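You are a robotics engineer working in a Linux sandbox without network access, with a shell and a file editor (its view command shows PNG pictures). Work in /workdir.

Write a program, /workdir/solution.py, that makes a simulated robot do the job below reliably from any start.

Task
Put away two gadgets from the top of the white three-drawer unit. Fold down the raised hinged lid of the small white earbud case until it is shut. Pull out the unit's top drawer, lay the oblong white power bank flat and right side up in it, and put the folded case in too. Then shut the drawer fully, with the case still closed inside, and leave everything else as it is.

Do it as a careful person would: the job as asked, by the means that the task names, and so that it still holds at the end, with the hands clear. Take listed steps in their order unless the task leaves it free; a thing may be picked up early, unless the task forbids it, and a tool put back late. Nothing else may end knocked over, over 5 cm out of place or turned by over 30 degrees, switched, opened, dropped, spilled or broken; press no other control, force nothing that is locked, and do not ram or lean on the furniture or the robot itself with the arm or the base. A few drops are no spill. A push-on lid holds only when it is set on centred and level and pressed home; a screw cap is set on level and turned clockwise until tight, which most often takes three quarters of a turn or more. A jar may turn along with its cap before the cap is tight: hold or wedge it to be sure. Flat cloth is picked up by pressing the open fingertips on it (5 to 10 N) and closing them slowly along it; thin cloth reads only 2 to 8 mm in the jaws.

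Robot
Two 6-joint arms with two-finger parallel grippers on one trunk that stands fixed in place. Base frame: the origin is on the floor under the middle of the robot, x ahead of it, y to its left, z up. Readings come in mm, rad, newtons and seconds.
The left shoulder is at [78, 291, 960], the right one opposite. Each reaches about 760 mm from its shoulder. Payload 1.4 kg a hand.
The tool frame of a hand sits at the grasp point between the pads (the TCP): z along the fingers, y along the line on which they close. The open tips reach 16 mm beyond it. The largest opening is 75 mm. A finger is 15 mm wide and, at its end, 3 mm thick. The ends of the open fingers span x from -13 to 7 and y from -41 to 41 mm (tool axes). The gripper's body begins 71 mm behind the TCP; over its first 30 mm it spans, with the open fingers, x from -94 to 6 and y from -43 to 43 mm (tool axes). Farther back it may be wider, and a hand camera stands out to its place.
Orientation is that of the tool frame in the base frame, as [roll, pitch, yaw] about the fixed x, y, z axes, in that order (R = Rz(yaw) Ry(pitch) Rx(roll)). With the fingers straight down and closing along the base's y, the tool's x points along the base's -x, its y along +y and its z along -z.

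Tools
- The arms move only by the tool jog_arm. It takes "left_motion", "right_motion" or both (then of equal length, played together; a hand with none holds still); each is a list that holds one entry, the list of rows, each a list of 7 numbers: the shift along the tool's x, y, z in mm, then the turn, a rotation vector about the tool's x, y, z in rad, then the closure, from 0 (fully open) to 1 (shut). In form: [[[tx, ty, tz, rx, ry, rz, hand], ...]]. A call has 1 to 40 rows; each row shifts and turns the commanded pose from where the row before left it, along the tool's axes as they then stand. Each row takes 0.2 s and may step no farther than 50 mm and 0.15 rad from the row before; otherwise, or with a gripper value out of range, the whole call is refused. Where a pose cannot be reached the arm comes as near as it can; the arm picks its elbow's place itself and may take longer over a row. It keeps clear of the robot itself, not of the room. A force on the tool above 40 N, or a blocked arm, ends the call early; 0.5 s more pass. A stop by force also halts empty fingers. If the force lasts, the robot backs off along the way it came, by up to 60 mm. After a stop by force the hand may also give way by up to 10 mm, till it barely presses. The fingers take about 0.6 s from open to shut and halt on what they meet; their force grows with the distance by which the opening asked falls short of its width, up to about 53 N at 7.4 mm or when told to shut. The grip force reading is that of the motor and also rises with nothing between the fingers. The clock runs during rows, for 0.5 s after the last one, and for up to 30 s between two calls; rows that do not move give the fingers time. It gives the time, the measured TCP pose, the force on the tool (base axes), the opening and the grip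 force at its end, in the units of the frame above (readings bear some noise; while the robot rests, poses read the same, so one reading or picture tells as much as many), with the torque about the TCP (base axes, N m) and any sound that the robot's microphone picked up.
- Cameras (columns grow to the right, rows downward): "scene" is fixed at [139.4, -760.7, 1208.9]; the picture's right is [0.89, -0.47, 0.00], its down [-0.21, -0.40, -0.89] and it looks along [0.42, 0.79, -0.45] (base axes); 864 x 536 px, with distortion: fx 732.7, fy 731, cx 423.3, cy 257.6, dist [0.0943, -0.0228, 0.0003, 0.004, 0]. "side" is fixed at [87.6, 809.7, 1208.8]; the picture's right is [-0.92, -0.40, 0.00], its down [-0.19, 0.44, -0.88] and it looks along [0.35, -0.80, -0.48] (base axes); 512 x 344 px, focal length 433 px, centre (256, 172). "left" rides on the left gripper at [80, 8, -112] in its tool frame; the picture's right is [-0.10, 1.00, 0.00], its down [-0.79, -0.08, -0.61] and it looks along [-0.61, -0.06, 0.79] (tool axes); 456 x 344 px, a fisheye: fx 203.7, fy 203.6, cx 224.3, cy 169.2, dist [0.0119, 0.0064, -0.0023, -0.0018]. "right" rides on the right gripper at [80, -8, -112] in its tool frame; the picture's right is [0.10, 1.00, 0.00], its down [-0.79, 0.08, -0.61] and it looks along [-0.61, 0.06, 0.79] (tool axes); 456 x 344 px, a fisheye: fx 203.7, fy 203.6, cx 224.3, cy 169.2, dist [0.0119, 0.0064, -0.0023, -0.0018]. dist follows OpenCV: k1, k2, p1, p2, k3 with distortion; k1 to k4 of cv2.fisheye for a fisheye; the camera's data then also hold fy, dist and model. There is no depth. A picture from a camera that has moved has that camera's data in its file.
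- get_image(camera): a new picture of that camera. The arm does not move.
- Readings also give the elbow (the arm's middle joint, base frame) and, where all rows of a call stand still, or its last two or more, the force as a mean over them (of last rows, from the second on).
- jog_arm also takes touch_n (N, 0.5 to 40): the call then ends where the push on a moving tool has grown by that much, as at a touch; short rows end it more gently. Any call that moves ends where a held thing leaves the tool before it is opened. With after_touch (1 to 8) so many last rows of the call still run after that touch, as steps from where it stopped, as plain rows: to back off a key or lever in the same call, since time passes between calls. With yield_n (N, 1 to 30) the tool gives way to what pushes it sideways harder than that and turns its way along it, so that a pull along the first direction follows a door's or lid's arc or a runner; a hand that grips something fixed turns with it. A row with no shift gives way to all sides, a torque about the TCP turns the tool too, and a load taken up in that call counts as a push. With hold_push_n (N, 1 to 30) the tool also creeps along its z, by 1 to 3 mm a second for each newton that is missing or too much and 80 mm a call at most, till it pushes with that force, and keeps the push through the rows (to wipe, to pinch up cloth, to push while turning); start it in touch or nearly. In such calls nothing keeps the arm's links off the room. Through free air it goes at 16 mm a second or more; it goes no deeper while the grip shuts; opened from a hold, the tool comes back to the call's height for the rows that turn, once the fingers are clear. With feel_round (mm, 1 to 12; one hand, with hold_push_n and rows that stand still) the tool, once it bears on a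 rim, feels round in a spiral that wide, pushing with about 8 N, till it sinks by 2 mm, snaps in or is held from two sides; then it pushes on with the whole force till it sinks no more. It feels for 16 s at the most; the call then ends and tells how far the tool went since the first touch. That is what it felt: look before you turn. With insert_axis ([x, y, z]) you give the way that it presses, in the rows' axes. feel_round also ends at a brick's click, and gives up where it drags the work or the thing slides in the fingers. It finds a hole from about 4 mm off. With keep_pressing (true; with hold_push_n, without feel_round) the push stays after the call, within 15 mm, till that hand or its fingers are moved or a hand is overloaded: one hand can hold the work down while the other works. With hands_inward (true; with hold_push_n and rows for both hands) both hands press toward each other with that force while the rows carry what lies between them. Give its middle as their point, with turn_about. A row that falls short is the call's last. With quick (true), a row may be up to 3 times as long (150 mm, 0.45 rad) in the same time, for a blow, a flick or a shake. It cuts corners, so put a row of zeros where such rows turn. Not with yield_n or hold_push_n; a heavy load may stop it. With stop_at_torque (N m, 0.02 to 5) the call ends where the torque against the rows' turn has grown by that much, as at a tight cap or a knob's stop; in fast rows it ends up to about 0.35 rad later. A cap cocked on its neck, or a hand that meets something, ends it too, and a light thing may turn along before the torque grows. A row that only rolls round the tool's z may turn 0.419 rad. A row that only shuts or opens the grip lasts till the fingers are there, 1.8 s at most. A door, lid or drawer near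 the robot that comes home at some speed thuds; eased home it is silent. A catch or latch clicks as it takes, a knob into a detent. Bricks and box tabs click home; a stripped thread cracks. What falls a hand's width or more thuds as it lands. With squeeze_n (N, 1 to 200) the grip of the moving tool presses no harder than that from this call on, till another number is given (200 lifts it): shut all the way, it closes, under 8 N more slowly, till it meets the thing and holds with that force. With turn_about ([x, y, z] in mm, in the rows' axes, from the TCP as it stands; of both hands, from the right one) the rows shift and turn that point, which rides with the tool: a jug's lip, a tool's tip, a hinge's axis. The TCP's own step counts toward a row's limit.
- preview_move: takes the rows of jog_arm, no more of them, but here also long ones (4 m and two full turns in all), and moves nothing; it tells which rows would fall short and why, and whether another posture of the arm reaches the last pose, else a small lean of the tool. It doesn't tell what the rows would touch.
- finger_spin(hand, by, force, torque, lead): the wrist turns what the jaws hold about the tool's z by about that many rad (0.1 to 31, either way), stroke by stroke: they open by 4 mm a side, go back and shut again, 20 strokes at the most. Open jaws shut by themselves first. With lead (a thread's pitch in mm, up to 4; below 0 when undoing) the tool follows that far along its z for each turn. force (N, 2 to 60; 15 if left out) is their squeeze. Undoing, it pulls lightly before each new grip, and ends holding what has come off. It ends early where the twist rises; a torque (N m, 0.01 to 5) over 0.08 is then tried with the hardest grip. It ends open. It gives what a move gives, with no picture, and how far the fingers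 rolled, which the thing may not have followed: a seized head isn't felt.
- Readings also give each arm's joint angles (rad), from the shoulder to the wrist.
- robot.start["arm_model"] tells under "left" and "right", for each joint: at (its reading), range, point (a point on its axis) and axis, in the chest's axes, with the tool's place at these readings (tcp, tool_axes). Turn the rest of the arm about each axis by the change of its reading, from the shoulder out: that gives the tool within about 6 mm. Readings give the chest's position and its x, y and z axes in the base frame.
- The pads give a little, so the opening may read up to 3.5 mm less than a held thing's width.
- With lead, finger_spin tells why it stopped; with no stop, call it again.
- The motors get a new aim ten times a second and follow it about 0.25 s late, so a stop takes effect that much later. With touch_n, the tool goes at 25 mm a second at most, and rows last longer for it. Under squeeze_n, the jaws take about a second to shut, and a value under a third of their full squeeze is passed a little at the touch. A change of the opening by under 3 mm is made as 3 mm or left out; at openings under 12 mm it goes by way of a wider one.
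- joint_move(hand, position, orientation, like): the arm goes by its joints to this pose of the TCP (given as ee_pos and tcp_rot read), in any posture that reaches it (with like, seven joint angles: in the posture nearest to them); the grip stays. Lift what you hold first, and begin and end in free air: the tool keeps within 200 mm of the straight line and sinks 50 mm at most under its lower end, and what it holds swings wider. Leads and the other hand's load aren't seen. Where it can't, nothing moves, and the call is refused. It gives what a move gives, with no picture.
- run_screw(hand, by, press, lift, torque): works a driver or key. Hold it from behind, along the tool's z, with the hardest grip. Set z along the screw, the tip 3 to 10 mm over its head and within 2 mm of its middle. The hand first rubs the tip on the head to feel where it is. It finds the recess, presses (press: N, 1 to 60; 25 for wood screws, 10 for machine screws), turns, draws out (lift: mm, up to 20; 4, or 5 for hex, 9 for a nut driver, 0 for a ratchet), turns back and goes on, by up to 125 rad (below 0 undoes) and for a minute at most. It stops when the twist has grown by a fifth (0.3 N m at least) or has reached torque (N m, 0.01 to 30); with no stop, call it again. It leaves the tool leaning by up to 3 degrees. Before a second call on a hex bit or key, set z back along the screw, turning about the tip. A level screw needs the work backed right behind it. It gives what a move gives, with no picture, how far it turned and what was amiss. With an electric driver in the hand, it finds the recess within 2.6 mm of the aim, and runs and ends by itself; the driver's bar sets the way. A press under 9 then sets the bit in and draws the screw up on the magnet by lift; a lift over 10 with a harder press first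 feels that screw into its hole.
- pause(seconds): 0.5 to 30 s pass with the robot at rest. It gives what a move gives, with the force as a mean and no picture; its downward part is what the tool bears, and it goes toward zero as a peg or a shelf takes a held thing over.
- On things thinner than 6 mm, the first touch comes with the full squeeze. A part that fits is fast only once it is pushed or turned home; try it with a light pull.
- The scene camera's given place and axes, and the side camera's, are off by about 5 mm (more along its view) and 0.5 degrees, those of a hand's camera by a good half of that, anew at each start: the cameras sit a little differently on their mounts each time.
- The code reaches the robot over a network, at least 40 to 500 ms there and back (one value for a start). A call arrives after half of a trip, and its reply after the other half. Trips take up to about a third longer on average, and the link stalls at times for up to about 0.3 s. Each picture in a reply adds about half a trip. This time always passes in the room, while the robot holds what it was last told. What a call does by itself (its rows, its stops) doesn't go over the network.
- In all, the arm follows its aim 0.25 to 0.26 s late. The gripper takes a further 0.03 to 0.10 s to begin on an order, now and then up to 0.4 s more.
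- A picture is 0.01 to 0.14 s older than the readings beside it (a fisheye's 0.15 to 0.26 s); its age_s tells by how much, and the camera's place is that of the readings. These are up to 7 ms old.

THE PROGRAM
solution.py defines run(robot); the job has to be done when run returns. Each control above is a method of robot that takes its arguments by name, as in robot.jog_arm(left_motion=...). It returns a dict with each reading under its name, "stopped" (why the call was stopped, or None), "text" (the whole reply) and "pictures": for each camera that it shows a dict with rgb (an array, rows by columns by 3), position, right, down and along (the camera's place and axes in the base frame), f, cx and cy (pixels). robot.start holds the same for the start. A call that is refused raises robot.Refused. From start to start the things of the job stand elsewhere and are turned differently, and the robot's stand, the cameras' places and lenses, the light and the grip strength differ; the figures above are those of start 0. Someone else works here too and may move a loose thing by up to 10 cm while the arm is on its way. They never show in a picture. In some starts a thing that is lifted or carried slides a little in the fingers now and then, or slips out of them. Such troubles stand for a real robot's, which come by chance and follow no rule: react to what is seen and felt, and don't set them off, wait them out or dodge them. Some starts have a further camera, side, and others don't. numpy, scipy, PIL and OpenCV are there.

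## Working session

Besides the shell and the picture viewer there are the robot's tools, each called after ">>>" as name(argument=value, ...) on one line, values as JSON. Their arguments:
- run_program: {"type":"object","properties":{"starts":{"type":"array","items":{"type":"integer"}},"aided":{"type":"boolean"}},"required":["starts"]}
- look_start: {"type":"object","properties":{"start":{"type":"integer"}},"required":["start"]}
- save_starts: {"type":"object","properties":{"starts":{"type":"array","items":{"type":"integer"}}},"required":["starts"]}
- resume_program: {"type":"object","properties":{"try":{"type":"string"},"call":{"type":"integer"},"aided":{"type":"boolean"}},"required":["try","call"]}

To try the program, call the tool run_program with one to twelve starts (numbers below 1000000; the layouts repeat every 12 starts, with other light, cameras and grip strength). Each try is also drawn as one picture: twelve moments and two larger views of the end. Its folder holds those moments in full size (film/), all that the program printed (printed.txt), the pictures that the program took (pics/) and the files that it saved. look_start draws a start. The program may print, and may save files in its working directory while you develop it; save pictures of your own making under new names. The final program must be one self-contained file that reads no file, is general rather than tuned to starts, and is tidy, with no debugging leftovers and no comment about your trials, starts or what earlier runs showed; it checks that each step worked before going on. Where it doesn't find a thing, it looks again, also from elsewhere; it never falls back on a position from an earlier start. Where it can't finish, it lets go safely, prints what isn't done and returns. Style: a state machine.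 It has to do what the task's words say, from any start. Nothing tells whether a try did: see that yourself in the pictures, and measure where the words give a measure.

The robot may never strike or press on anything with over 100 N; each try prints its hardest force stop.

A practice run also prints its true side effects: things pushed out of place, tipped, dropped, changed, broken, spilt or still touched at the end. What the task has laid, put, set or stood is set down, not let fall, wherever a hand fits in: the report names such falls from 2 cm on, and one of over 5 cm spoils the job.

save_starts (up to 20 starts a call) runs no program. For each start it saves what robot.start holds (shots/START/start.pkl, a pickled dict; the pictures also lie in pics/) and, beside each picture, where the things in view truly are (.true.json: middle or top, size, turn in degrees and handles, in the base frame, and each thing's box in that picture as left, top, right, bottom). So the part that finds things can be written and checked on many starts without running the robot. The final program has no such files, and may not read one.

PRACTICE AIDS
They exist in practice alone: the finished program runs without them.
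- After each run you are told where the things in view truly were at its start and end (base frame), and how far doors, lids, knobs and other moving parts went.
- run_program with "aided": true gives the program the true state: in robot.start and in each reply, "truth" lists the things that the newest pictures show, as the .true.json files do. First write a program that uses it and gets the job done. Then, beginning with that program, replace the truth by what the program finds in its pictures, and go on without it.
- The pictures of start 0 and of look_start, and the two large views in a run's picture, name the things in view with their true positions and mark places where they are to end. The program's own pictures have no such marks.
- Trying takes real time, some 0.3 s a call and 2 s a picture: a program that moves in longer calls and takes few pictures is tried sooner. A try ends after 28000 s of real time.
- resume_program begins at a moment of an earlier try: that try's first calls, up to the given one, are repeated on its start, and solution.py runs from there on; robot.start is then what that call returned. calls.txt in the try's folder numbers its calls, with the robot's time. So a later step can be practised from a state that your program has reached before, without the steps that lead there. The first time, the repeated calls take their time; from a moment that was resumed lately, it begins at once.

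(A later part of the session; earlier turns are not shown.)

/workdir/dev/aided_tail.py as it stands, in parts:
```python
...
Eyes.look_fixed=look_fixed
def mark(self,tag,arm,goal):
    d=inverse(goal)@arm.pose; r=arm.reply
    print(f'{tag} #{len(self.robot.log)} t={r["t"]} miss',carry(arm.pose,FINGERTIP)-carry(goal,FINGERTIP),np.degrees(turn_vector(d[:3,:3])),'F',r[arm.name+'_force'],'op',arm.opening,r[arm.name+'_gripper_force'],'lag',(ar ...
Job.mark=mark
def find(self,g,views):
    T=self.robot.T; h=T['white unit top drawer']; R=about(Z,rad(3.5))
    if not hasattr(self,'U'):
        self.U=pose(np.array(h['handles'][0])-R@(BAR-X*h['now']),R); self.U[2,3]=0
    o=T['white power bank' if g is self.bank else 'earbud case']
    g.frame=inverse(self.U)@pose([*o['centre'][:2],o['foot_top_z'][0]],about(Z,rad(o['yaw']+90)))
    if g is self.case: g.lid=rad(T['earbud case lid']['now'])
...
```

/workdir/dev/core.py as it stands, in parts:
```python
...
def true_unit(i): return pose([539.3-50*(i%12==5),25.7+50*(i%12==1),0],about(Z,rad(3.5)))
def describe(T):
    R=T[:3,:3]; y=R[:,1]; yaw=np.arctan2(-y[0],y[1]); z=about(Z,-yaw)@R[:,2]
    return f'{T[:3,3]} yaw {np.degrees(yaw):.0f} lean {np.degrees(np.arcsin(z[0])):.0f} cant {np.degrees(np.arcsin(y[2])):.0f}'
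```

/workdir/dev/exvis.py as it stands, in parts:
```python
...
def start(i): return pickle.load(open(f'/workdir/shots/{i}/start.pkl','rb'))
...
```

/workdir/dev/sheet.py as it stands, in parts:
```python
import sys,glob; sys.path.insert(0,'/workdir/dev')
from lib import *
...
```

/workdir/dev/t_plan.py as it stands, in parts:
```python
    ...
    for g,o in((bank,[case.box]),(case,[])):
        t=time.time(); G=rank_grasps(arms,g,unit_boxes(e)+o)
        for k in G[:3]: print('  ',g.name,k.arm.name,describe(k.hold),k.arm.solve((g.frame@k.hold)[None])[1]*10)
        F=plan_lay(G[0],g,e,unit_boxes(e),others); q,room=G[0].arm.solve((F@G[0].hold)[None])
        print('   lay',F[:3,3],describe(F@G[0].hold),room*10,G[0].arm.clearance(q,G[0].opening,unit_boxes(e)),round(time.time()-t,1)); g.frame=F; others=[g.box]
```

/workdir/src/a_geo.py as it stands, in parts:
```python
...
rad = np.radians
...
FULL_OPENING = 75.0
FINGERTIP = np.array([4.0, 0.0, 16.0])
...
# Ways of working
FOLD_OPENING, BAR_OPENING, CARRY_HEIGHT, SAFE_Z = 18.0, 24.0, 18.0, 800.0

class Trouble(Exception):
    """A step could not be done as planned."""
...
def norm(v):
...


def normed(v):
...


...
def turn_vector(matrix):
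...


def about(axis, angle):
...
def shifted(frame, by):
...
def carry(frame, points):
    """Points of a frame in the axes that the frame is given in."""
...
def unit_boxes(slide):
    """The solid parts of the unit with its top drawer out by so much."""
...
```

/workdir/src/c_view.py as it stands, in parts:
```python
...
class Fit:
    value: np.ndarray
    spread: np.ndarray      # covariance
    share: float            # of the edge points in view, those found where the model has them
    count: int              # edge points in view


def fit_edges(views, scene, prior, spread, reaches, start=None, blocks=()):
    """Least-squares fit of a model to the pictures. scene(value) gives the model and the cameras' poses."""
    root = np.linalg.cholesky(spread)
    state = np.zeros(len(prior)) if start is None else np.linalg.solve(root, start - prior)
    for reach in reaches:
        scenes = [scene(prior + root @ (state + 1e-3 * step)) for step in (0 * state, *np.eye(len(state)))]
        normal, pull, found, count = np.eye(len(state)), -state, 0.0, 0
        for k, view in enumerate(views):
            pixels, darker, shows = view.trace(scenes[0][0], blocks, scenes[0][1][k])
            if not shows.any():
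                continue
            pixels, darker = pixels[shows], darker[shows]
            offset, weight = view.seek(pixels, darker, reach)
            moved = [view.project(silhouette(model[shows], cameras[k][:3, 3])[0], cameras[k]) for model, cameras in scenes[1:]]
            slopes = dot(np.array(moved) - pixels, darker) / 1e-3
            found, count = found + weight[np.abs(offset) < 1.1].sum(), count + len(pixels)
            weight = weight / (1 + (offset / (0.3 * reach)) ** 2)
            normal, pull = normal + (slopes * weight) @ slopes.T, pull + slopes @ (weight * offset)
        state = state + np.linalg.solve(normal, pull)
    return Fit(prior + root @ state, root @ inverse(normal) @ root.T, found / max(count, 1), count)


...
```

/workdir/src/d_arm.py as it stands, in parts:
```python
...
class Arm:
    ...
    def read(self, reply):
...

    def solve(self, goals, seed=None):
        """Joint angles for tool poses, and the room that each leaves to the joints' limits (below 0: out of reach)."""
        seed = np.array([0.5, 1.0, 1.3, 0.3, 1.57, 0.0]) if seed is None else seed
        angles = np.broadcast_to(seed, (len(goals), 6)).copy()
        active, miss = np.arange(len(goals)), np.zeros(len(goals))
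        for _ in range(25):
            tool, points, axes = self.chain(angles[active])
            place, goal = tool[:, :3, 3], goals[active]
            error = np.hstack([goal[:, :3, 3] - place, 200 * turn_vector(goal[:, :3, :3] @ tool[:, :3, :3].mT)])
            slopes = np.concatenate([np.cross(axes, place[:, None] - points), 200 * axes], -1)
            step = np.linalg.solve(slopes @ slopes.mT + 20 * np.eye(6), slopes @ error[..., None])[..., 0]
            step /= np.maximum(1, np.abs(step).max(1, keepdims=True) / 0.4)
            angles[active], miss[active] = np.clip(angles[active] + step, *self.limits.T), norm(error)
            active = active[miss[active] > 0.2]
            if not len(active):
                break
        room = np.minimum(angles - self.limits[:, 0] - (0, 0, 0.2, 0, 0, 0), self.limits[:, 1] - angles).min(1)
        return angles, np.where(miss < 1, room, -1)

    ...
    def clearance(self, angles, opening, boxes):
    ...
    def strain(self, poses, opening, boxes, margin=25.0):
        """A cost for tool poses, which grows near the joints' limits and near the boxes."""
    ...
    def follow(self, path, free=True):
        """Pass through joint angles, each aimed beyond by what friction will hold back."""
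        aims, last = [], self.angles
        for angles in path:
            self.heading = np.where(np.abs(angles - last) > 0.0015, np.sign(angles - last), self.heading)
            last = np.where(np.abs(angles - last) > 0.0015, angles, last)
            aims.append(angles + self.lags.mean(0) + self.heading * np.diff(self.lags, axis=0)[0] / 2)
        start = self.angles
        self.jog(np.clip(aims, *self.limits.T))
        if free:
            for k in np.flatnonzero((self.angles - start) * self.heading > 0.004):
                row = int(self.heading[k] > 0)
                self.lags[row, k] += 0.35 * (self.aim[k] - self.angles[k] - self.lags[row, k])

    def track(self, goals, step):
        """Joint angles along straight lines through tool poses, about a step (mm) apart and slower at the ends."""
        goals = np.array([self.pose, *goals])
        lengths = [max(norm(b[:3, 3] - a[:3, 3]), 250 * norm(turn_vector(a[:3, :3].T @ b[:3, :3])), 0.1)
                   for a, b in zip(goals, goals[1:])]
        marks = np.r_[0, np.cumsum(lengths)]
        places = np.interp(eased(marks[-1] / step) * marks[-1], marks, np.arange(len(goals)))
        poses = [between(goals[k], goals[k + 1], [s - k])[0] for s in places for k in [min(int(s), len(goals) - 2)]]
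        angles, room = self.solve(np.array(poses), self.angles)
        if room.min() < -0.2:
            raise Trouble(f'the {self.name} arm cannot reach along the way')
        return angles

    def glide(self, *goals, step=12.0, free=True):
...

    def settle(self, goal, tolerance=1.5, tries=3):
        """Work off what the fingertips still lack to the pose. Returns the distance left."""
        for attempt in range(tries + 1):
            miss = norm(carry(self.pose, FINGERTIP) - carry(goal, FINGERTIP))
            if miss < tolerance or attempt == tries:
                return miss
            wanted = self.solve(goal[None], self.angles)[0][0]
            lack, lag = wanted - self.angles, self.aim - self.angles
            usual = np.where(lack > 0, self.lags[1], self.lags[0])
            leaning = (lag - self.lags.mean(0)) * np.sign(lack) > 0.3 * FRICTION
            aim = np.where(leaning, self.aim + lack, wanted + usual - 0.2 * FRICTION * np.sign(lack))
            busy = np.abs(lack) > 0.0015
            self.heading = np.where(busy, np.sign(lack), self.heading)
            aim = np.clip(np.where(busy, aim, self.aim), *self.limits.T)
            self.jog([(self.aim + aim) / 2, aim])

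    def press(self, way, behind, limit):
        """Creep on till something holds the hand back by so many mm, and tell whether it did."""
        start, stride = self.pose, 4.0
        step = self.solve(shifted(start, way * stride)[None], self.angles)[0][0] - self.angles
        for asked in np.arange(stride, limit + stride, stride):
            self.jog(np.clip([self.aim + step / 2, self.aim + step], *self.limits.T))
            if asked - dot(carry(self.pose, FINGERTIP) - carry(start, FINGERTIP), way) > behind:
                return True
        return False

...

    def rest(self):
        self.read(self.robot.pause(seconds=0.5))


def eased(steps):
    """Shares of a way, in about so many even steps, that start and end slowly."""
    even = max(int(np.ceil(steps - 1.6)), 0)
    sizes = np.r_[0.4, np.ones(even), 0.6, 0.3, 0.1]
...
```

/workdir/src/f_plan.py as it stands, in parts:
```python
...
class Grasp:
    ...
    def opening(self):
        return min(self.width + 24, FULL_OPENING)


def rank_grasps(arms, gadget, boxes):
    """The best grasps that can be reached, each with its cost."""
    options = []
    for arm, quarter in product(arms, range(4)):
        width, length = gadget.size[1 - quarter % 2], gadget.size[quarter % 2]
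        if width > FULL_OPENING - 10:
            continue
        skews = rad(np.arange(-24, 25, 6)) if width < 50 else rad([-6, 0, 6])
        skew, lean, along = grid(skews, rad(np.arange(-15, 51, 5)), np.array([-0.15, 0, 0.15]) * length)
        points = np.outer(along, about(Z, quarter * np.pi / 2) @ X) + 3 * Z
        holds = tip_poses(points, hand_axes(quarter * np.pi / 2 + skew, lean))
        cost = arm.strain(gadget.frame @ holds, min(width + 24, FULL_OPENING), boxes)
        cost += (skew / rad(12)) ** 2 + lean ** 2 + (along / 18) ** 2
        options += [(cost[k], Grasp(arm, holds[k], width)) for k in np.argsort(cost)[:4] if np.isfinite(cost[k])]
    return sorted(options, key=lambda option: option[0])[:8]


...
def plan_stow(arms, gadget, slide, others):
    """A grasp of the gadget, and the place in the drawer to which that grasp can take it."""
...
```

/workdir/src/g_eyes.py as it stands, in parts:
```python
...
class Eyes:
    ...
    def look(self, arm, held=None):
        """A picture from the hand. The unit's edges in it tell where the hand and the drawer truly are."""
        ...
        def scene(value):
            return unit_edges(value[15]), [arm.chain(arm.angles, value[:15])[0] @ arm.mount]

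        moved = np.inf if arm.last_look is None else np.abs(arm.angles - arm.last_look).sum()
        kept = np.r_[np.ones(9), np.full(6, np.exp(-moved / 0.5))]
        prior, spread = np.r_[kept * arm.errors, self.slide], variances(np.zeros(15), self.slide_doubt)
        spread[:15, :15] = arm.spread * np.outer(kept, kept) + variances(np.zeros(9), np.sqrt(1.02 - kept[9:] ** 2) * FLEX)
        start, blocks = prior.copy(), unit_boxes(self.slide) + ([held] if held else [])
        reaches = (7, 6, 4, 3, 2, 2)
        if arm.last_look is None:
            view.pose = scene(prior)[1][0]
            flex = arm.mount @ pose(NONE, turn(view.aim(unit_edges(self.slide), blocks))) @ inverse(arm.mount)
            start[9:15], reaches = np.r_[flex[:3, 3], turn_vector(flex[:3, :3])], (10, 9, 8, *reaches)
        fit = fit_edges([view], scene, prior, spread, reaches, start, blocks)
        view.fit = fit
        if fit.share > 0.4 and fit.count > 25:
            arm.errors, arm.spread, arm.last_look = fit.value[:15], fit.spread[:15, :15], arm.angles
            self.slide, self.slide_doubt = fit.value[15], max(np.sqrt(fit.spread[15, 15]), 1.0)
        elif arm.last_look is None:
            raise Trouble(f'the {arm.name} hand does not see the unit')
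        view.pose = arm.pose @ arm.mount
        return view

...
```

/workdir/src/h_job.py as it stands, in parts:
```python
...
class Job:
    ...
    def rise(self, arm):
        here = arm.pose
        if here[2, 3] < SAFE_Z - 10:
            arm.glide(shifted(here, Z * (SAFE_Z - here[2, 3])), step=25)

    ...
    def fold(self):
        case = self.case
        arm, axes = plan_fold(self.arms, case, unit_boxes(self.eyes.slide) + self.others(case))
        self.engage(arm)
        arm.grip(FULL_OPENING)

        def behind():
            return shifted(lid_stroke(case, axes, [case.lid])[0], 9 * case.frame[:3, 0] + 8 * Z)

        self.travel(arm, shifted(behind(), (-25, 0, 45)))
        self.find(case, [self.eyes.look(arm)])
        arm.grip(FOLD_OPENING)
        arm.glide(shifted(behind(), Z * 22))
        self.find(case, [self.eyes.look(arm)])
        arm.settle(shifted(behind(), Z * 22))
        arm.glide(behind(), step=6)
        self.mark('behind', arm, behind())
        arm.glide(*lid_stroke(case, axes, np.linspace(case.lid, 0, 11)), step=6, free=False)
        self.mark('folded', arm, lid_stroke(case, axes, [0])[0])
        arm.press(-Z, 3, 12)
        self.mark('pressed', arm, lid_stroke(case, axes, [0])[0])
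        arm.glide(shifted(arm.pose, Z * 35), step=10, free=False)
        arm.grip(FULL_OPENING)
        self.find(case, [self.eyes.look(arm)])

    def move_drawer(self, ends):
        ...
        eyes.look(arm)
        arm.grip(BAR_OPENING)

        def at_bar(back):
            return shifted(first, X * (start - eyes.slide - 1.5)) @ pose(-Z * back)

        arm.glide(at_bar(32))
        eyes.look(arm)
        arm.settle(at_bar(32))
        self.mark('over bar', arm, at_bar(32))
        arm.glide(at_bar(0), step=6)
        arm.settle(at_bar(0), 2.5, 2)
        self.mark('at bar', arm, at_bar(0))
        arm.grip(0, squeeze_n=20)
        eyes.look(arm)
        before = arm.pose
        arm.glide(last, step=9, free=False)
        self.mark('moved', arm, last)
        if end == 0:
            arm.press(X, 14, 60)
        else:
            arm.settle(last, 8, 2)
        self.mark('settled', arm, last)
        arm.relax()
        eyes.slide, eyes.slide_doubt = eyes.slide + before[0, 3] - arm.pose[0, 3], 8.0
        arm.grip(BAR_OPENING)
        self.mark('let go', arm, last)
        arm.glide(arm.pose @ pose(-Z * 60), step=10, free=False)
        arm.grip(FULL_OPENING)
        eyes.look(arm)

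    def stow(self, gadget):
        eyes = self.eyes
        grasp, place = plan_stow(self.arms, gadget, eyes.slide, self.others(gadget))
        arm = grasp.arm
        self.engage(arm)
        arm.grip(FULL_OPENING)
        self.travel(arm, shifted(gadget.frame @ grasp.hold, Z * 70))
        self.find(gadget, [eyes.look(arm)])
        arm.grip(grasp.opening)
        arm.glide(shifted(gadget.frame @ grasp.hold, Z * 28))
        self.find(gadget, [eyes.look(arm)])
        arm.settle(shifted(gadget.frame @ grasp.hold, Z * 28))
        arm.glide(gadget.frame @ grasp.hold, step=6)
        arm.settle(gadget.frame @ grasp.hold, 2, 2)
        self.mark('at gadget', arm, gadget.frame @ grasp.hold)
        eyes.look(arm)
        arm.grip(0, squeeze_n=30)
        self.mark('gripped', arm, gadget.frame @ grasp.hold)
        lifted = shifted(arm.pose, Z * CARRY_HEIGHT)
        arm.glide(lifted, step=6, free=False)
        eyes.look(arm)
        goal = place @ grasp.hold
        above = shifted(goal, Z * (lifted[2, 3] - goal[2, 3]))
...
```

```bash
cd /workdir; python3 - <<'E'
import re
p='src/d_arm.py'; s=open(p).read()
s=s.replace("FLEX = ","STRAIGHT = np.array([0, 0, 0.58, 0, 0, 0])              # a nearly straight elbow does not hold its place\nFLEX = ",1)
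s=s.replace("(0, 0, 0.2, 0, 0, 0)","STRAIGHT")
a=s.index("    def settle(self"); b=s.index("    def press(self")
s=s[:a]+'''    def miss(self, goal):
        return carry(self.pose, FINGERTIP) - carry(goal, FINGERTIP)

    def enter(self, goal, back, tolerance):
        """Come to a pose in a straight line from so far back; try again, aimed off by the miss, if it misses."""
        aim = goal
        for _ in range(3):
            self.glide(shifted(aim, back), aim, step=6, free=False)
            if norm(self.miss(goal)) < tolerance:
                return
            aim = shifted(aim, -np.clip(0.8 * self.miss(goal), -4, 4))
            self.glide(shifted(self.pose, 1.3 * back), step=8, free=False)
        raise Trouble(f'the {self.name} hand does not get to its place')

'''+s[b:]
s=s.replace('''        if free:
            for k in np.flatnonzero((self.angles - start) * self.heading > 0.004):
                row = int(self.heading[k] > 0)
                self.lags[row, k] += 0.35 * (self.aim[k] - self.angles[k] - self.lags[row, k])
''','''        if free and self.angles[2] > STRAIGHT[2] + 0.1:
            for k in np.flatnonzero((self.angles - start) * self.heading > 0.004):
                row = int(self.heading[k] > 0)
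                self.lags[row, k] += 0.35 * np.clip(self.aim[k] - self.angles[k] - self.lags[row, k], -0.012, 0.012)
''')
s=s.replace('''    def rest(self):
        self.read(self.robot.pause(seconds=0.5))
''','''    def rest(self):
        for _ in range(4):
            before = self.pose
            self.read(self.robot.pause(seconds=0.5))
            if norm(self.miss(before)) < 1.5:
                return
''')
s=s.replace('''    def solve(self, goals''','''    def drawn_in(self, poses, inward, up):
        """Poses moved level toward the shoulder, and up."""
        way = normed((carry(self.base, self.points[1]) - poses[..., :3, 3]) * (1, 1, 0))
        return shifted(poses, way * inward + Z * up)

    def solve(self, goals''')
s=s.replace("if room.min() < -0.2:","if room.min() < -0.25:")
open(p,'w').write(s)

p='src/f_plan.py'; s=open(p).read()
s=s.replace('''        cost = arm.strain(gadget.frame @ holds, min(width + 24, FULL_OPENING), boxes)
        cost += (skew / rad(12)) ** 2''','''        poses = np.array([gadget.frame @ holds, shifted(gadget.frame @ holds, Z * HOVER)])
        cost = arm.strain(poses, min(width + 28, FULL_OPENING), boxes).max(0)
        cost += (skew / rad(15)) ** 2''')
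s=s.replace("min(self.width + 24, FULL_OPENING)","min(self.width + 28, FULL_OPENING)")
open(p,'w').write(s)

p='src/a_geo.py'; s=open(p).read()
s=s.replace("CARRY_HEIGHT, SAFE_Z = 18.0, 24.0, 18.0, 800.0","HOVER, CARRY_HEIGHT, SAFE_Z = 18.0, 24.0, 32.0, 18.0, 800.0")
open(p,'w').write(s)

p='src/g_eyes.py'; s=open(p).read()
s=s.replace('''        reaches = (7, 6, 4, 3, 2, 2)
''','')
s=s.replace('''            start[9:15], reaches = np.r_[flex[:3, 3], turn_vector(flex[:3, :3])], (10, 9, 8, *reaches)
        fit = fit_edges([view], scene, prior, spread, reaches, start, blocks)
''','''            start[9:15] = np.r_[flex[:3, 3], turn_vector(flex[:3, :3])]
        fit = max((fit_edges([view], scene, prior, spread, (*wide, 5, 4, 3, 2, 2), start, blocks)
                   for wide in ((), (10, 8, 6), (20, 18, 14, 10, 7))), key=lambda fit: fit.merit)
''')
open(p,'w').write(s)

p='src/c_view.py'; s=open(p).read()
s=s.replace('''    count: int              # edge points in view
''','''    count: int              # edge points in view
    merit: float            # points found, less a price for straying from the prior
''')
s=s.replace("found / max(count, 1), count)","found / max(count, 1), count, found - state @ state / 2)")
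open(p,'w').write(s)

p='src/h_job.py'; s=open(p).read()
s=s.replace('''            arm.glide(shifted(here, Z * (SAFE_Z - here[2, 3])), step=25)''','''            arm.glide(shifted(here, Z * (SAFE_Z - here[2, 3])), step=25)''')
s=s.replace('''        arm.settle(shifted(behind(), Z * 22))
        arm.glide(behind(), step=6)
''','''        arm.enter(behind(), Z * 18, 4.5)
''')
s=s.replace('''        arm.settle(at_bar(32))
        self.mark('over bar', arm, at_bar(32))
        arm.glide(at_bar(0), step=6)
        arm.settle(at_bar(0), 2.5, 2)
''','''        self.mark('over bar', arm, at_bar(32))
        arm.enter(at_bar(0), -28 * first[:3, 2], 5)
''')
s=s.replace('''        else:
            arm.settle(last, 8, 2)
''','''        else:
            arm.press(-X, 12, arm.miss(last)[0] - 4)
''')
s=s.replace('''shifted(gadget.frame @ grasp.hold, Z * 70)''','''arm.drawn_in(gadget.frame @ grasp.hold, 25, 70)''')
s=s.replace('''        arm.glide(shifted(gadget.frame @ grasp.hold, Z * 28))
        self.find(gadget, [eyes.look(arm)])
        arm.settle(shifted(gadget.frame @ grasp.hold, Z * 28))
        arm.glide(gadget.frame @ grasp.hold, step=6)
        arm.settle(gadget.frame @ grasp.hold, 2, 2)
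''','''        arm.glide(shifted(gadget.frame @ grasp.hold, Z * (HOVER + 15)), shifted(gadget.frame @ grasp.hold, Z * HOVER))
        self.find(gadget, [eyes.look(arm)])
        self.mark('hover', arm, shifted(gadget.frame @ grasp.hold, Z * HOVER))
        arm.enter(gadget.frame @ grasp.hold, Z * (HOVER - 5), 4.5)
''')
s=s.replace('''        arm = grasp.arm
''','''        arm = grasp.arm
        self.mark('plan', arm, grasp.hold, place)
''')
open(p,'w').write(s)
p='dev/aided_tail.py'; s=open(p).read()
s=s.replace('''def mark(self,tag,arm,goal):
''','''def describe(T):
    R=T[:3,:3]; y=R[:,1]; yaw=np.arctan2(-y[0],y[1]); z=about(Z,-yaw)@R[:,2]
    return f'{T[:3,3]} yaw {np.degrees(yaw):.0f} lean {np.degrees(np.arcsin(z[0])):.0f} cant {np.degrees(np.arcsin(y[2])):.0f}'
def mark(self,tag,arm,goal,more=None):
    if more is not None: return print(tag,arm.name,describe(goal),describe(more@goal))
''').replace("'lag',(arm.aim","'q3',arm.angles[2],'lag',(arm.aim")
open(p,'w').write(s)
p='dev/t_plan.py'; s=open(p).read()
a=s.index("        t=time.time(); G=")
s=s[:a]+'''        t=time.time(); G=rank_grasps(arms,g,unit_boxes(e)+o)
        for c,k in G[:3]: print('  ',g.name,round(c,1),k.arm.name,describe(k.hold),k.arm.solve((g.frame@k.hold)[None])[1]*10)
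        k,F=plan_stow(arms,g,e,o+others); q,room=k.arm.solve((F@k.hold)[None])
        print('   lay',k.arm.name,describe(k.hold),F[:3,3],describe(F@k.hold),room*10,k.arm.clearance(q,k.opening,unit_boxes(e)),round(time.time()-t,1)); g.frame=F; others=[g.box]
'''
open(p,'w').write(s)
E
python3 dev/t_plan.py; dev/build.sh aided_tail
```

```text
0 fold right [ 84.  -71.  769.1] yaw -4 lean 45 cant 0 [4.  6.9 7.8] 0.1
  pull left [-47.6  25.  584.6] yaw -90 lean -10 cant 25 [-265.6   25.   584.6] yaw -90 lean -10 cant 20 230 [3.  7.7] 9.0 23.0 0.6
  push left [-265.6   25.   584.6] yaw -90 lean -10 cant 20 [-35.6  25.  584.6] yaw -90 lean -5 cant 25 [7.7 4. ] 9.0
   bank 1.6 left [-1.8  8.3 17.1] yaw -78 lean 45 cant 0 [3.1]
   bank 1.7 left [-1.5  7.1 17.8] yaw -78 lean 40 cant 0 [1.9]
   bank 1.9 left [-1.5 19.8 17.8] yaw -78 lean 40 cant 0 [2.2]
   lay left [-1.5  7.1 17.8] yaw -78 lean 40 cant 0 [-115.  -30.  464.] [-116.5  -22.9  481.8] yaw -78 lean 40 cant 0 [3.9] [31.4] 0.7
   case 0.4 right [-5.9  0.  18.4] yaw -0 lean 35 cant 0 [4.4]
   case 0.4 right [-11.4   0.   18.9] yaw -0 lean 30 cant 0 [3.1]
   case 0.5 right [-4.5 -0.5 18.9] yaw 6 lean 30 cant 0 [2.8]
   lay right [-5.9  0.  18.4] yaw -0 lean 35 cant 0 [-115.   90.  464.] [-118.    84.9  482.4] yaw 60 lean 35 cant 0 [2.5] [28.9] 0.8
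1 fold left [ 83.4 -70.9 769.4] yaw -4 lean 50 cant 0 [4.  6.8 7.6] 0.1
  pull left [-47.6  25.  584.6] yaw -90 lean -15 cant 25 [-265.6   25.   584.6] yaw -90 lean -15 cant 25 230 [4.5 7.7] 8.0 16.0 0.8
  push left [-265.6   25.   584.6] yaw -90 lean -15 cant 25 [-35.6  25.  584.6] yaw -90 lean -15 cant 25 [7.7 3.7] 8.0
   bank 1.2 left [-1.5  7.1 17.8] yaw -78 lean 40 cant 0 [2.7]
   bank 1.6 left [-1.8  8.3 17.1] yaw -78 lean 45 cant 0 [3.5]
   bank 1.6 left [-1.5 19.8 17.8] yaw -78 lean 40 cant 0 [2.8]
   lay left [-1.5  7.1 17.8] yaw -78 lean 40 cant 0 [-115.  -30.  464.] [-116.5  -22.9  481.8] yaw -78 lean 40 cant 0 [4.3] [31.4] 1.1
   case 0.4 left [-5.9  0.  18.4] yaw -0 lean 35 cant 0 [2.6]
   case 0.5 left [-7.2  0.  17.8] yaw -0 lean 40 cant 0 [4.5]
   case 0.5 right [-7.2  0.  17.8] yaw -0 lean 40 cant 0 [3.3]
   lay left [-7.2  0.  17.8] yaw -0 lean 40 cant 0 [-90.  90. 464.] [-93.6  83.7 481.8] yaw 60 lean 40 cant 0 [3.6] [31.4] 1.1
5 fold right [ 85.1 -71.  768.4] yaw -4 lean 35 cant 0 [4.8 7.4 8.2] 0.1
  pull left [-47.6  25.  584.6] yaw -90 lean -10 cant 25 [-225.6   25.   584.6] yaw -90 lean -10 cant 20 190 [6.  7.8] 9.0 13.0 0.8
  push left [-225.6   25.   584.6] yaw -90 lean -10 cant 20 [-35.6  25.  584.6] yaw -90 lean -10 cant 25 [7.8 5.5] 9.0
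   bank 0.3 left [ 0.   4.5 18.9] yaw -90 lean 30 cant 0 [3.2]
   bank 0.3 left [ 0.   8.  17.4] yaw 90 lean -15 cant 0 [2.3]
   bank 0.4 left [-0.3  3.1 19.2] yaw -84 lean 25 cant 0 [3.2]
   lay left [ 0.   5.9 18.4] yaw -90 lean 35 cant 0 [-95. -30. 464.] [-96.5 -24.3 482.4] yaw -75 lean 35 cant 0 [4.4] [29.9] 1.1
   case 0.2 right [-1.7  0.  19.4] yaw -0 lean 20 cant 0 [2.9]
   case 0.2 right [-3.1  0.  19.2] yaw -0 lean 25 cant 0 [4.9]
   case 0.3 right [-8.6  0.  19.4] yaw -0 lean 20 cant 0 [3.5]
   lay right [-0.  -5.9 18.4] yaw 90 lean 35 cant 0 [-95.  90. 464.] [-96.5  84.3 482.4] yaw 75 lean 35 cant 0 [3.] [28.3] 1.1
1063 solution.py
```

>>> run_program(starts=[0], aided=true)

```text
start 0: the program ran to its end; ended at 256 s after 165 calls; force stops 0; side effects: none; picture: runs/006_start0/film.png
truly, at the start (base frame, mm): earbud case lid middle [619.0, -40.0, 741.0], turned to 100.0 degrees (shut 0.0, open 100.0); white unit top drawer middle [625.0, 31.0, 531.0], slid to 12.0 (shut 0.0, open 240.0); white power bank middle [600.0, 80.0, 707.0], turned -90.0 degrees; white unit top drawer top [688.0, 35.0, 464.0], turned -86.0 degrees; earbud case middle [590.0, -40.0, 709.0], turned -90.0 degrees; microphone arm lower link middle [671.0, -210.0, 990.0], turned to -0.0 degrees (shut -10.0, open 25.0)
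truly, at the end (base frame, mm): white unit top drawer middle [637.0, 32.0, 531.0], slid to -0.0 (shut 0.0, open 240.0); white power bank middle [701.0, 23.0, 471.0], turned -55.0 degrees; white unit top drawer top [700.0, 36.0, 464.0], turned -86.0 degrees; microphone arm lower link middle [671.0, -210.0, 990.0], turned to -0.0 degrees (shut -10.0, open 25.0); microphone arm swivel middle [665.0, -209.0, 788.0], turned to 0.0 degrees (shut -50.0, open 35.0)
truly, parts that move: earbud case lid turns from 0 (shut) to 100 (open) degrees: 100 at the start, -0 to 100 on the way, -0 at the end; white unit top drawer slides from 0 (shut) to 240 (open) mm: 12 at the start, -0 to 224.3 on the way, -0 at the end; microphone arm lower link turns from -10 (shut) to 25 (open) degrees: -0 at the start, -0 to -0 on the way, -0 at the end; microphone arm swivel turns from -50 (shut) to 35 (open) degrees: 0 at the start, 0 to 0 on the way, 0 at the end; audio interface dim key slides from 0 (shut) to 2 (open) mm: -0 at the start, -0 to -0 on the way, -0 at the end; audio interface low cut key slides from 0 (shut) to 2 (open) mm: -0 at the start, -0 to -0 on the way, -0 at the end; audio interface mute key slides from 0 (shut) to 2 (open) mm: -0 at the start, -0 to -0 on the way, -0 at the end; audio interface phantom key slides from 0 (shut) to 2 (open) mm: -0 at the start, -0 to -0 on the way, -0 at the end
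  0.9  0.4] F [-3.2, -4.2, -0.3] op 59.5 31.1 q3 1.473 lag [ 4.5 10.  -6.9 -3.7 -8.1 -2.6]
 look#110 right share 0.48 n 36 d [ 2.  -0.8 -3.7] [-0.   0.3  0.3] slide 224.1 true 219.2 mount [ 2.1 -0.6 -4.4] 0.2s
 look#113 right share 0.00 n 0 d [-0.4  0.3  0. ] [-0.  0. -0.] slide 224.1 true 219.2 mount [ 2.1 -0.6 -4.4] 0.1s
down #114 t=177.9 miss [ 0.1 -0.5  0.2] [-0.3  0.3  0.1] F [-4.1, -4.0, 5.1] op 59.5 31.4 q3 0.904 lag [-1.8 11.7  2.3 -8.3 -4.7  6.7]
pressed #116 t=180.0 miss [ 3.2  5.4 -0.2] [-0.1 -0.4  0.1] F [-3.9, -4.2, 7.2] op 59.5 31.0 q3 0.857 lag [-3.8 27.9 -0.2 -9.   0.3  0.7]
released #118 t=182.2 miss [2.7 6.1 0.5] [-0.2 -0.3 -0.1] F [0.3, 0.4, 0.4] op 74.5 0.2 q3 0.855 lag [-1.8  2.8  1.6 -4.5  0.3  2.8]
 look#122 right share 0.00 n 0 d [0. 0. 0.] [-0. -0. -0.] slide 224.1 true 219.2 mount [ 2.1 -0.5 -4.5] 0.1s
   truth earbud case [-128.4   82.1  464. ] 89 0 0
 look#126 right share 0.49 n 50 d [ 2.1 -1.6  2.8] [0.1 0.1 0.2] slide 224.0 true 219.2 mount [ 2.  -0.5 -4.6] 0.2s
   truth earbud case [-128.4   82.1  464. ] 89 0 0
 look#129 right share 0.46 n 94 d [0.1 3.3 1. ] [-0.2 -0.3 -0.3] slide 223.9 true 219.2 mount [ 2.  -0.5 -4.6] 0.2s
 look#137 left share 0.72 n 89 d [ 1.6  0.8 -2.4] [-0.   0.1 -0.4] slide 223.5 true 219.2 mount [ 2.3 -0.6 -2.4] 0.2s
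 look#141 left share 0.84 n 70 d [-0.3 -1.1  0.4] [-0.1 -0.   0. ] slide 223.1 true 219.2 mount [ 2.3 -0.6 -2.4] 0.2s
over bar #141 t=216.6 miss [ 2.5 -2.5 -1.9] [-0.3 -0.4 -0.2] F [-1.2, 1.4, 3.4] op 23.7 0.0 q3 1.758 lag [  6.2 -14.3   9.2  10.6  -4.3   4.6]
at bar #142 t=219.2 miss [ 2.3 -2.5 -2.1] [-0.3 -0.2 -0.3] F [-2.0, 0.8, 3.0] op 23.7 0.1 q3 1.684 lag [  3.5 -19.   19.    6.3  -7.7   0.7]
 look#145 left share 0.63 n 38 d [ 0.2  0.2 -0.5] [ 0.  -0.1  0. ] slide 223.1 true 219.3 mount [ 2.3 -0.6 -2.4] 0.2s
moved #146 t=228.7 miss [-13.1  -3.2  -5.8] [ 2.6  0.6 -0.8] F [-5.1, 0.1, 3.2] op 8.8 36.4 q3 0.976 lag [-11.5 -28.   42.3 -48.5  12.6 -38.4]
   !! 150 232.8 thud None
settled #154 t=236.9 miss [ 1.9 -3.6 -7.6] [ 5.6  1.  -0.6] F [-11.3, 2.3, 8.3] op 8.8 36.1 q3 0.719 lag [ -25.7  -35.    62.5 -111.7   36.2  -60.2]
let go #156 t=239.2 miss [ 2.1 -5.2 -6.6] [ 6.   1.2 -0.9] F [-3.1, 1.9, 2.8] op 23.7 0.1 q3 0.674 lag [  5.1 -34.9  52.8 -25.    3.7  -2.7]
 look#160 left share 0.66 n 134 d [0.  0.1 0.5] [ 0.2 -0.1  0.2] slide 0.1 true -0.0 mount [ 2.3 -0.5 -2.5] 0.2s
 look#164 left share 0.82 n 216 d [ 1.3 -2.1  0.4] [-0.  -0.4 -0. ] slide 0.0 true -0.0 mount [ 2.4 -0.6 -2.5] 0.2s
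```

```bash
cd /workdir; sed -n 1,52p runs/006_start0/printed.txt | cut -c1-190; python3 dev/sheet.py 006 left "list(range(7,17))" 5 0.95; cp view/a.png view/b.png;  python3 dev/sheet.py 006 right "list(range(5,14))" 5 0.95; python3 -c "
import cv2,numpy as np
a=cv2.imread('view/a.png');b=cv2.imread('view/b.png');cv2.imwrite('view/a.png',np.vstack([b,a]))"
```

```text
   truth power bank [ 64.1  50.3 700. ] -4 0 0
   truth earbud case [ 46.8 -68.9 700. ] -4 0 100
   !! 1 3.2 thud None
 look#4 right share 0.72 n 200 d [ -4.1 -15.8  -3.9] [0.5 5.1 1.1] slide 11.7 true 12.0 mount [ 2.1 -0.9 -3.9] 0.3s
 look#9 right share 0.77 n 49 d [-0.6  1.1 -1. ] [-0.1  0.2 -0.3] slide 11.7 true 12.0 mount [ 2.1 -0.8 -4.2] 0.1s
   truth earbud case [ 46.8 -68.9 700. ] -4 0 100
 look#13 right share 0.57 n 69 d [-0.9  1.2  0.2] [-0.1  0.  -0. ] slide 11.7 true 12.0 mount [ 2.1 -0.8 -4.2] 0.1s
   truth earbud case [ 46.8 -68.9 700. ] -4 0 100
behind #14 t=20.4 miss [-2.3 -0.8 -3. ] [-0.2  0.3 -0.2] F [4.4, 3.3, -0.7] op 17.6 0.0 q3 1.065 lag [-2.4 16.6 -5.4 -1.3 -0.7 -3.9]
   !! 15 24.3 thud None
folded #15 t=24.3 miss [3.4 0.8 4. ] [-0.1 -1.1  0.2] F [-1.8, -1.6, 3.0] op 17.6 0.1 q3 1.464 lag [ 2.6 18.5  6.1  8.8  1.3  8.5]
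pressed #16 t=25.3 miss [5.3 1.8 3.7] [-0.3 -1.6  0.4] F [-2.5, -2.5, 4.5] op 17.6 0.0 q3 1.464 lag [ 2.6 24.8  4.4 14.2  1.3  8.5]
 look#20 right share 0.58 n 74 d [ 2.   0.1 -1.4] [ 0.1  0.1 -0.1] slide 11.7 true 12.0 mount [ 2.1 -0.8 -4.3] 0.1s
   truth earbud case [ 45.7 -69.8 700. ] -4 0 0
 look#25 left share 0.78 n 241 d [-6.8 -8.6  5.3] [ 2.3 -3.2 -1.8] slide 12.0 true 12.0 mount [ 1.9 -0.6 -1.8] 0.3s
 look#30 left share 0.61 n 152 d [-3.2  5.3 -2.8] [0.6 0.2 0.4] slide 11.9 true 12.0 mount [ 2.  -0.5 -1.9] 0.1s
 look#34 left share 0.68 n 140 d [ 0.5  0.9 -0.1] [-0.   0.   0.1] slide 12.1 true 12.0 mount [ 2.  -0.5 -1.9] 0.1s
over bar #34 t=53.6 miss [-0.8  2.7  0.3] [0.3 0.2 0.3] F [-3.5, 2.7, 3.0] op 24.3 0.0 q3 0.913 lag [ -1.3  20.2 -21.7   6.7  -3.9  -3.8]
at bar #35 t=56.1 miss [-1.8  2.5  0.9] [0.  0.4 0.2] F [-4.9, 4.2, 4.1] op 24.3 0.1 q3 0.745 lag [ -2.5  28.5 -39.9  14.8 -10.3  -4.2]
 look#38 left share 0.77 n 119 d [-1.2  0.8 -0.3] [ 0.2 -0.1  0.2] slide 12.6 true 12.8 mount [ 2.  -0.5 -1.9] 0.1s
moved #39 t=65.6 miss [12.7 -0.7  2.6] [-2.9 -0.4 -0.8] F [4.1, -2.3, -3.9] op 9.4 22.0 q3 1.583 lag [ 14.6  -9.5   4.4  31.9 -50.   14.2]
settled #42 t=68.6 miss [ 0.2 -1.   2.8] [-2.6 -0.3 -0.7] F [3.6, -1.2, -2.0] op 9.4 21.3 q3 1.602 lag [ 14.5  -9.6   8.2  25.1 -45.8  15. ]
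let go #44 t=70.9 miss [1.7 0.8 2.7] [-2.9 -0.1 -0.7] F [-0.6, 0.5, 0.4] op 23.6 0.1 q3 1.602 lag [ 3.6  0.  -1.1  0.7 -6.2  2. ]
 look#48 left share 0.71 n 83 d [ 1.6  1.1 -1.4] [-0.3  0.4 -0.5] slide 226.6 true 223.5 mount [ 2.  -0.5 -2.1] 0.1s
 look#52 left share 0.82 n 81 d [-2.3 -1.4  1.5] [ 0.2 -0.4  0.3] slide 224.8 true 223.5 mount [ 2.1 -0.5 -2.2] 0.1s
plan left [-2.6  8.1 17.1] yaw -72 lean 45 cant 0 [-92.    7.1 481.1] yaw -57 lean 45 cant 0
 look#59 left share 0.77 n 80 d [-0.1 -0.9  0.8] [-0.3  0.2 -0.3] slide 224.9 true 223.5 mount [ 2.2 -0.5 -2.3] 0.1s
   truth power bank [ 64.1  50.3 700. ] -4 0 0
 look#63 left share 0.76 n 68 d [-0.8  0.3 -0.5] [-0.1  0.1 -0. ] slide 224.9 true 223.5 mount [ 2.2 -0.5 -2.3] 0.1s
   truth power bank [ 64.1  50.3 700. ] -4 0 0
hover #63 t=97.1 miss [ 5.4 -1.7 -1.7] [-0.3 -0.3  0. ] F [-2.6, -0.4, 1.9] op 62.8 0.0 q3 0.822 lag [  4.2 -25.1  52.5 -19.5  -2.4   5.4]
at gadget #66 t=104.0 miss [1.  1.2 1. ] [-0.1  0.  -0.3] F [-10.6, 2.1, 5.4] op 62.7 0.0 q3 0.848 lag [  6.7 -15.6  51.8 -36.1   5.8   5.5]
 look#68 left share 0.57 n 46 d [ 0.3  0.1 -0.8] [ 0. -0.  0.] slide 225.0 true 223.5 mount [ 2.2 -0.5 -2.3] 0.1s
gripped #69 t=107.7 miss [ 3.6 -0.7  0.9] [-0.1 -0.6 -0. ] F [-4.3, 1.1, 3.1] op 35.2 25.9 q3 0.836 lag [  6.7 -22.6  63.8 -31.1  12.8   3.5]
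 look#72 left share 0.46 n 45 d [ 0.8  0.9 -0.1] [ 0.1  0.  -0.2] slide 224.9 true 223.5 mount [ 2.2 -0.5 -2.3] 0.1s
above #73 t=114.3 miss [ -3.2   6.6 -13.5] [ 0.5  1.4 -0.7] F [2.6, -1.3, -4.0] op 34.9 30.8 q3 1.941 lag [ 14.1 -49.4  18.2  -3.9  14.5  11.7]
 look#75 left share 0.62 n 77 d [0.4 0.5 0.3] [-0.2  0.1  0.2] slide 224.7 true 223.5 mount [ 2.2 -0.5 -2.3] 0.1s
 look#78 left share 0.00 n 21 d [0. 0. 0.] [ 0.  0. -0.] slide 224.7 true 223.5 mount [ 2.2 -0.5 -2.3] 0.1s
down #79 t=123.0 miss [ 7.6 -3.8 -0.3] [-0.4 -0.4 -0.1] F [-4.1, 3.4, 8.9] op 34.8 29.9 q3 1.295 lag [  9.6 -11.8  43.8 -27.3   5.5   6.9]
pressed #81 t=125.0 miss [15.6 -8.1 -1. ] [-0.5 -1.6  0.1] F [-7.7, 6.8, 16.2] op 34.6 30.8 q3 1.248 lag [ 13.6  -1.9  51.4 -23.8  11.5   6.9]
released #83 t=127.3 miss [ 25.8 -10.6   0.8] [-1.2 -2.   0. ] F [-2.8, 2.9, 5.2] op 62.7 0.0 q3 1.203 lag [  9.4 -20.1  52.7 -21.7  -2.9   3.8]
 look#87 left share 0.00 n 19 d [0. 0. 0.] [-0.  0. -0.] slide 224.7 true 219.2 mount [ 2.3 -0.5 -2.3] 0.1s
   truth power bank [-58.  -13.4 464. ] 31 0 0
 look#90 left share 0.66 n 52 d [-1.9  1.   0.9] [0.1 0.2 0.1] slide 223.6 true 219.2 mount [ 2.3 -0.5 -2.4] 0.1s
   truth power bank [-58.  -13.4 464. ] 31 0 0
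plan right [-5.9  0.  18.4] yaw -0 lean 35 cant 0 [-136.8   84.1  482.4] yaw 90 lean 35 cant 0
 look#96 right share 0.75 n 74 d [-0.1 -0.2  0.4] [ 0.1 -0.2  0.3] slide 223.6 true 219.2 mount [ 2.1 -0.7 -4.4] 0.2s
   truth earbud case [ 45.7 -69.8 700. ] -4 0 0
 look#100 right share 0.67 n 82 d [-1.   0.1  0.8] [-0.2  0.1 -0.1] slide 223.6 true 219.2 mount [ 2.1 -0.7 -4.4] 0.2s
   truth earbud case [ 45.7 -69.8 700. ] -4 0 0
hover #100 t=153.1 miss [-2.3  0.1  0.7] [-0.3  0.4 -0.1] F [-3.1, -0.1, 1.8] op 74.8 0.2 q3 1.182 lag [ -2.5  16.    5.6 -10.7  -1.3  -3.8]
at gadget #101 t=155.6 miss [1.5 0.9 1.8] [-0.2 -0.1  0.2] F [-4.6, -2.9, 3.9] op 74.8 0.0 q3 1.161 lag [ -2.3  14.5   0.1 -11.    7.4  -4.7]
```

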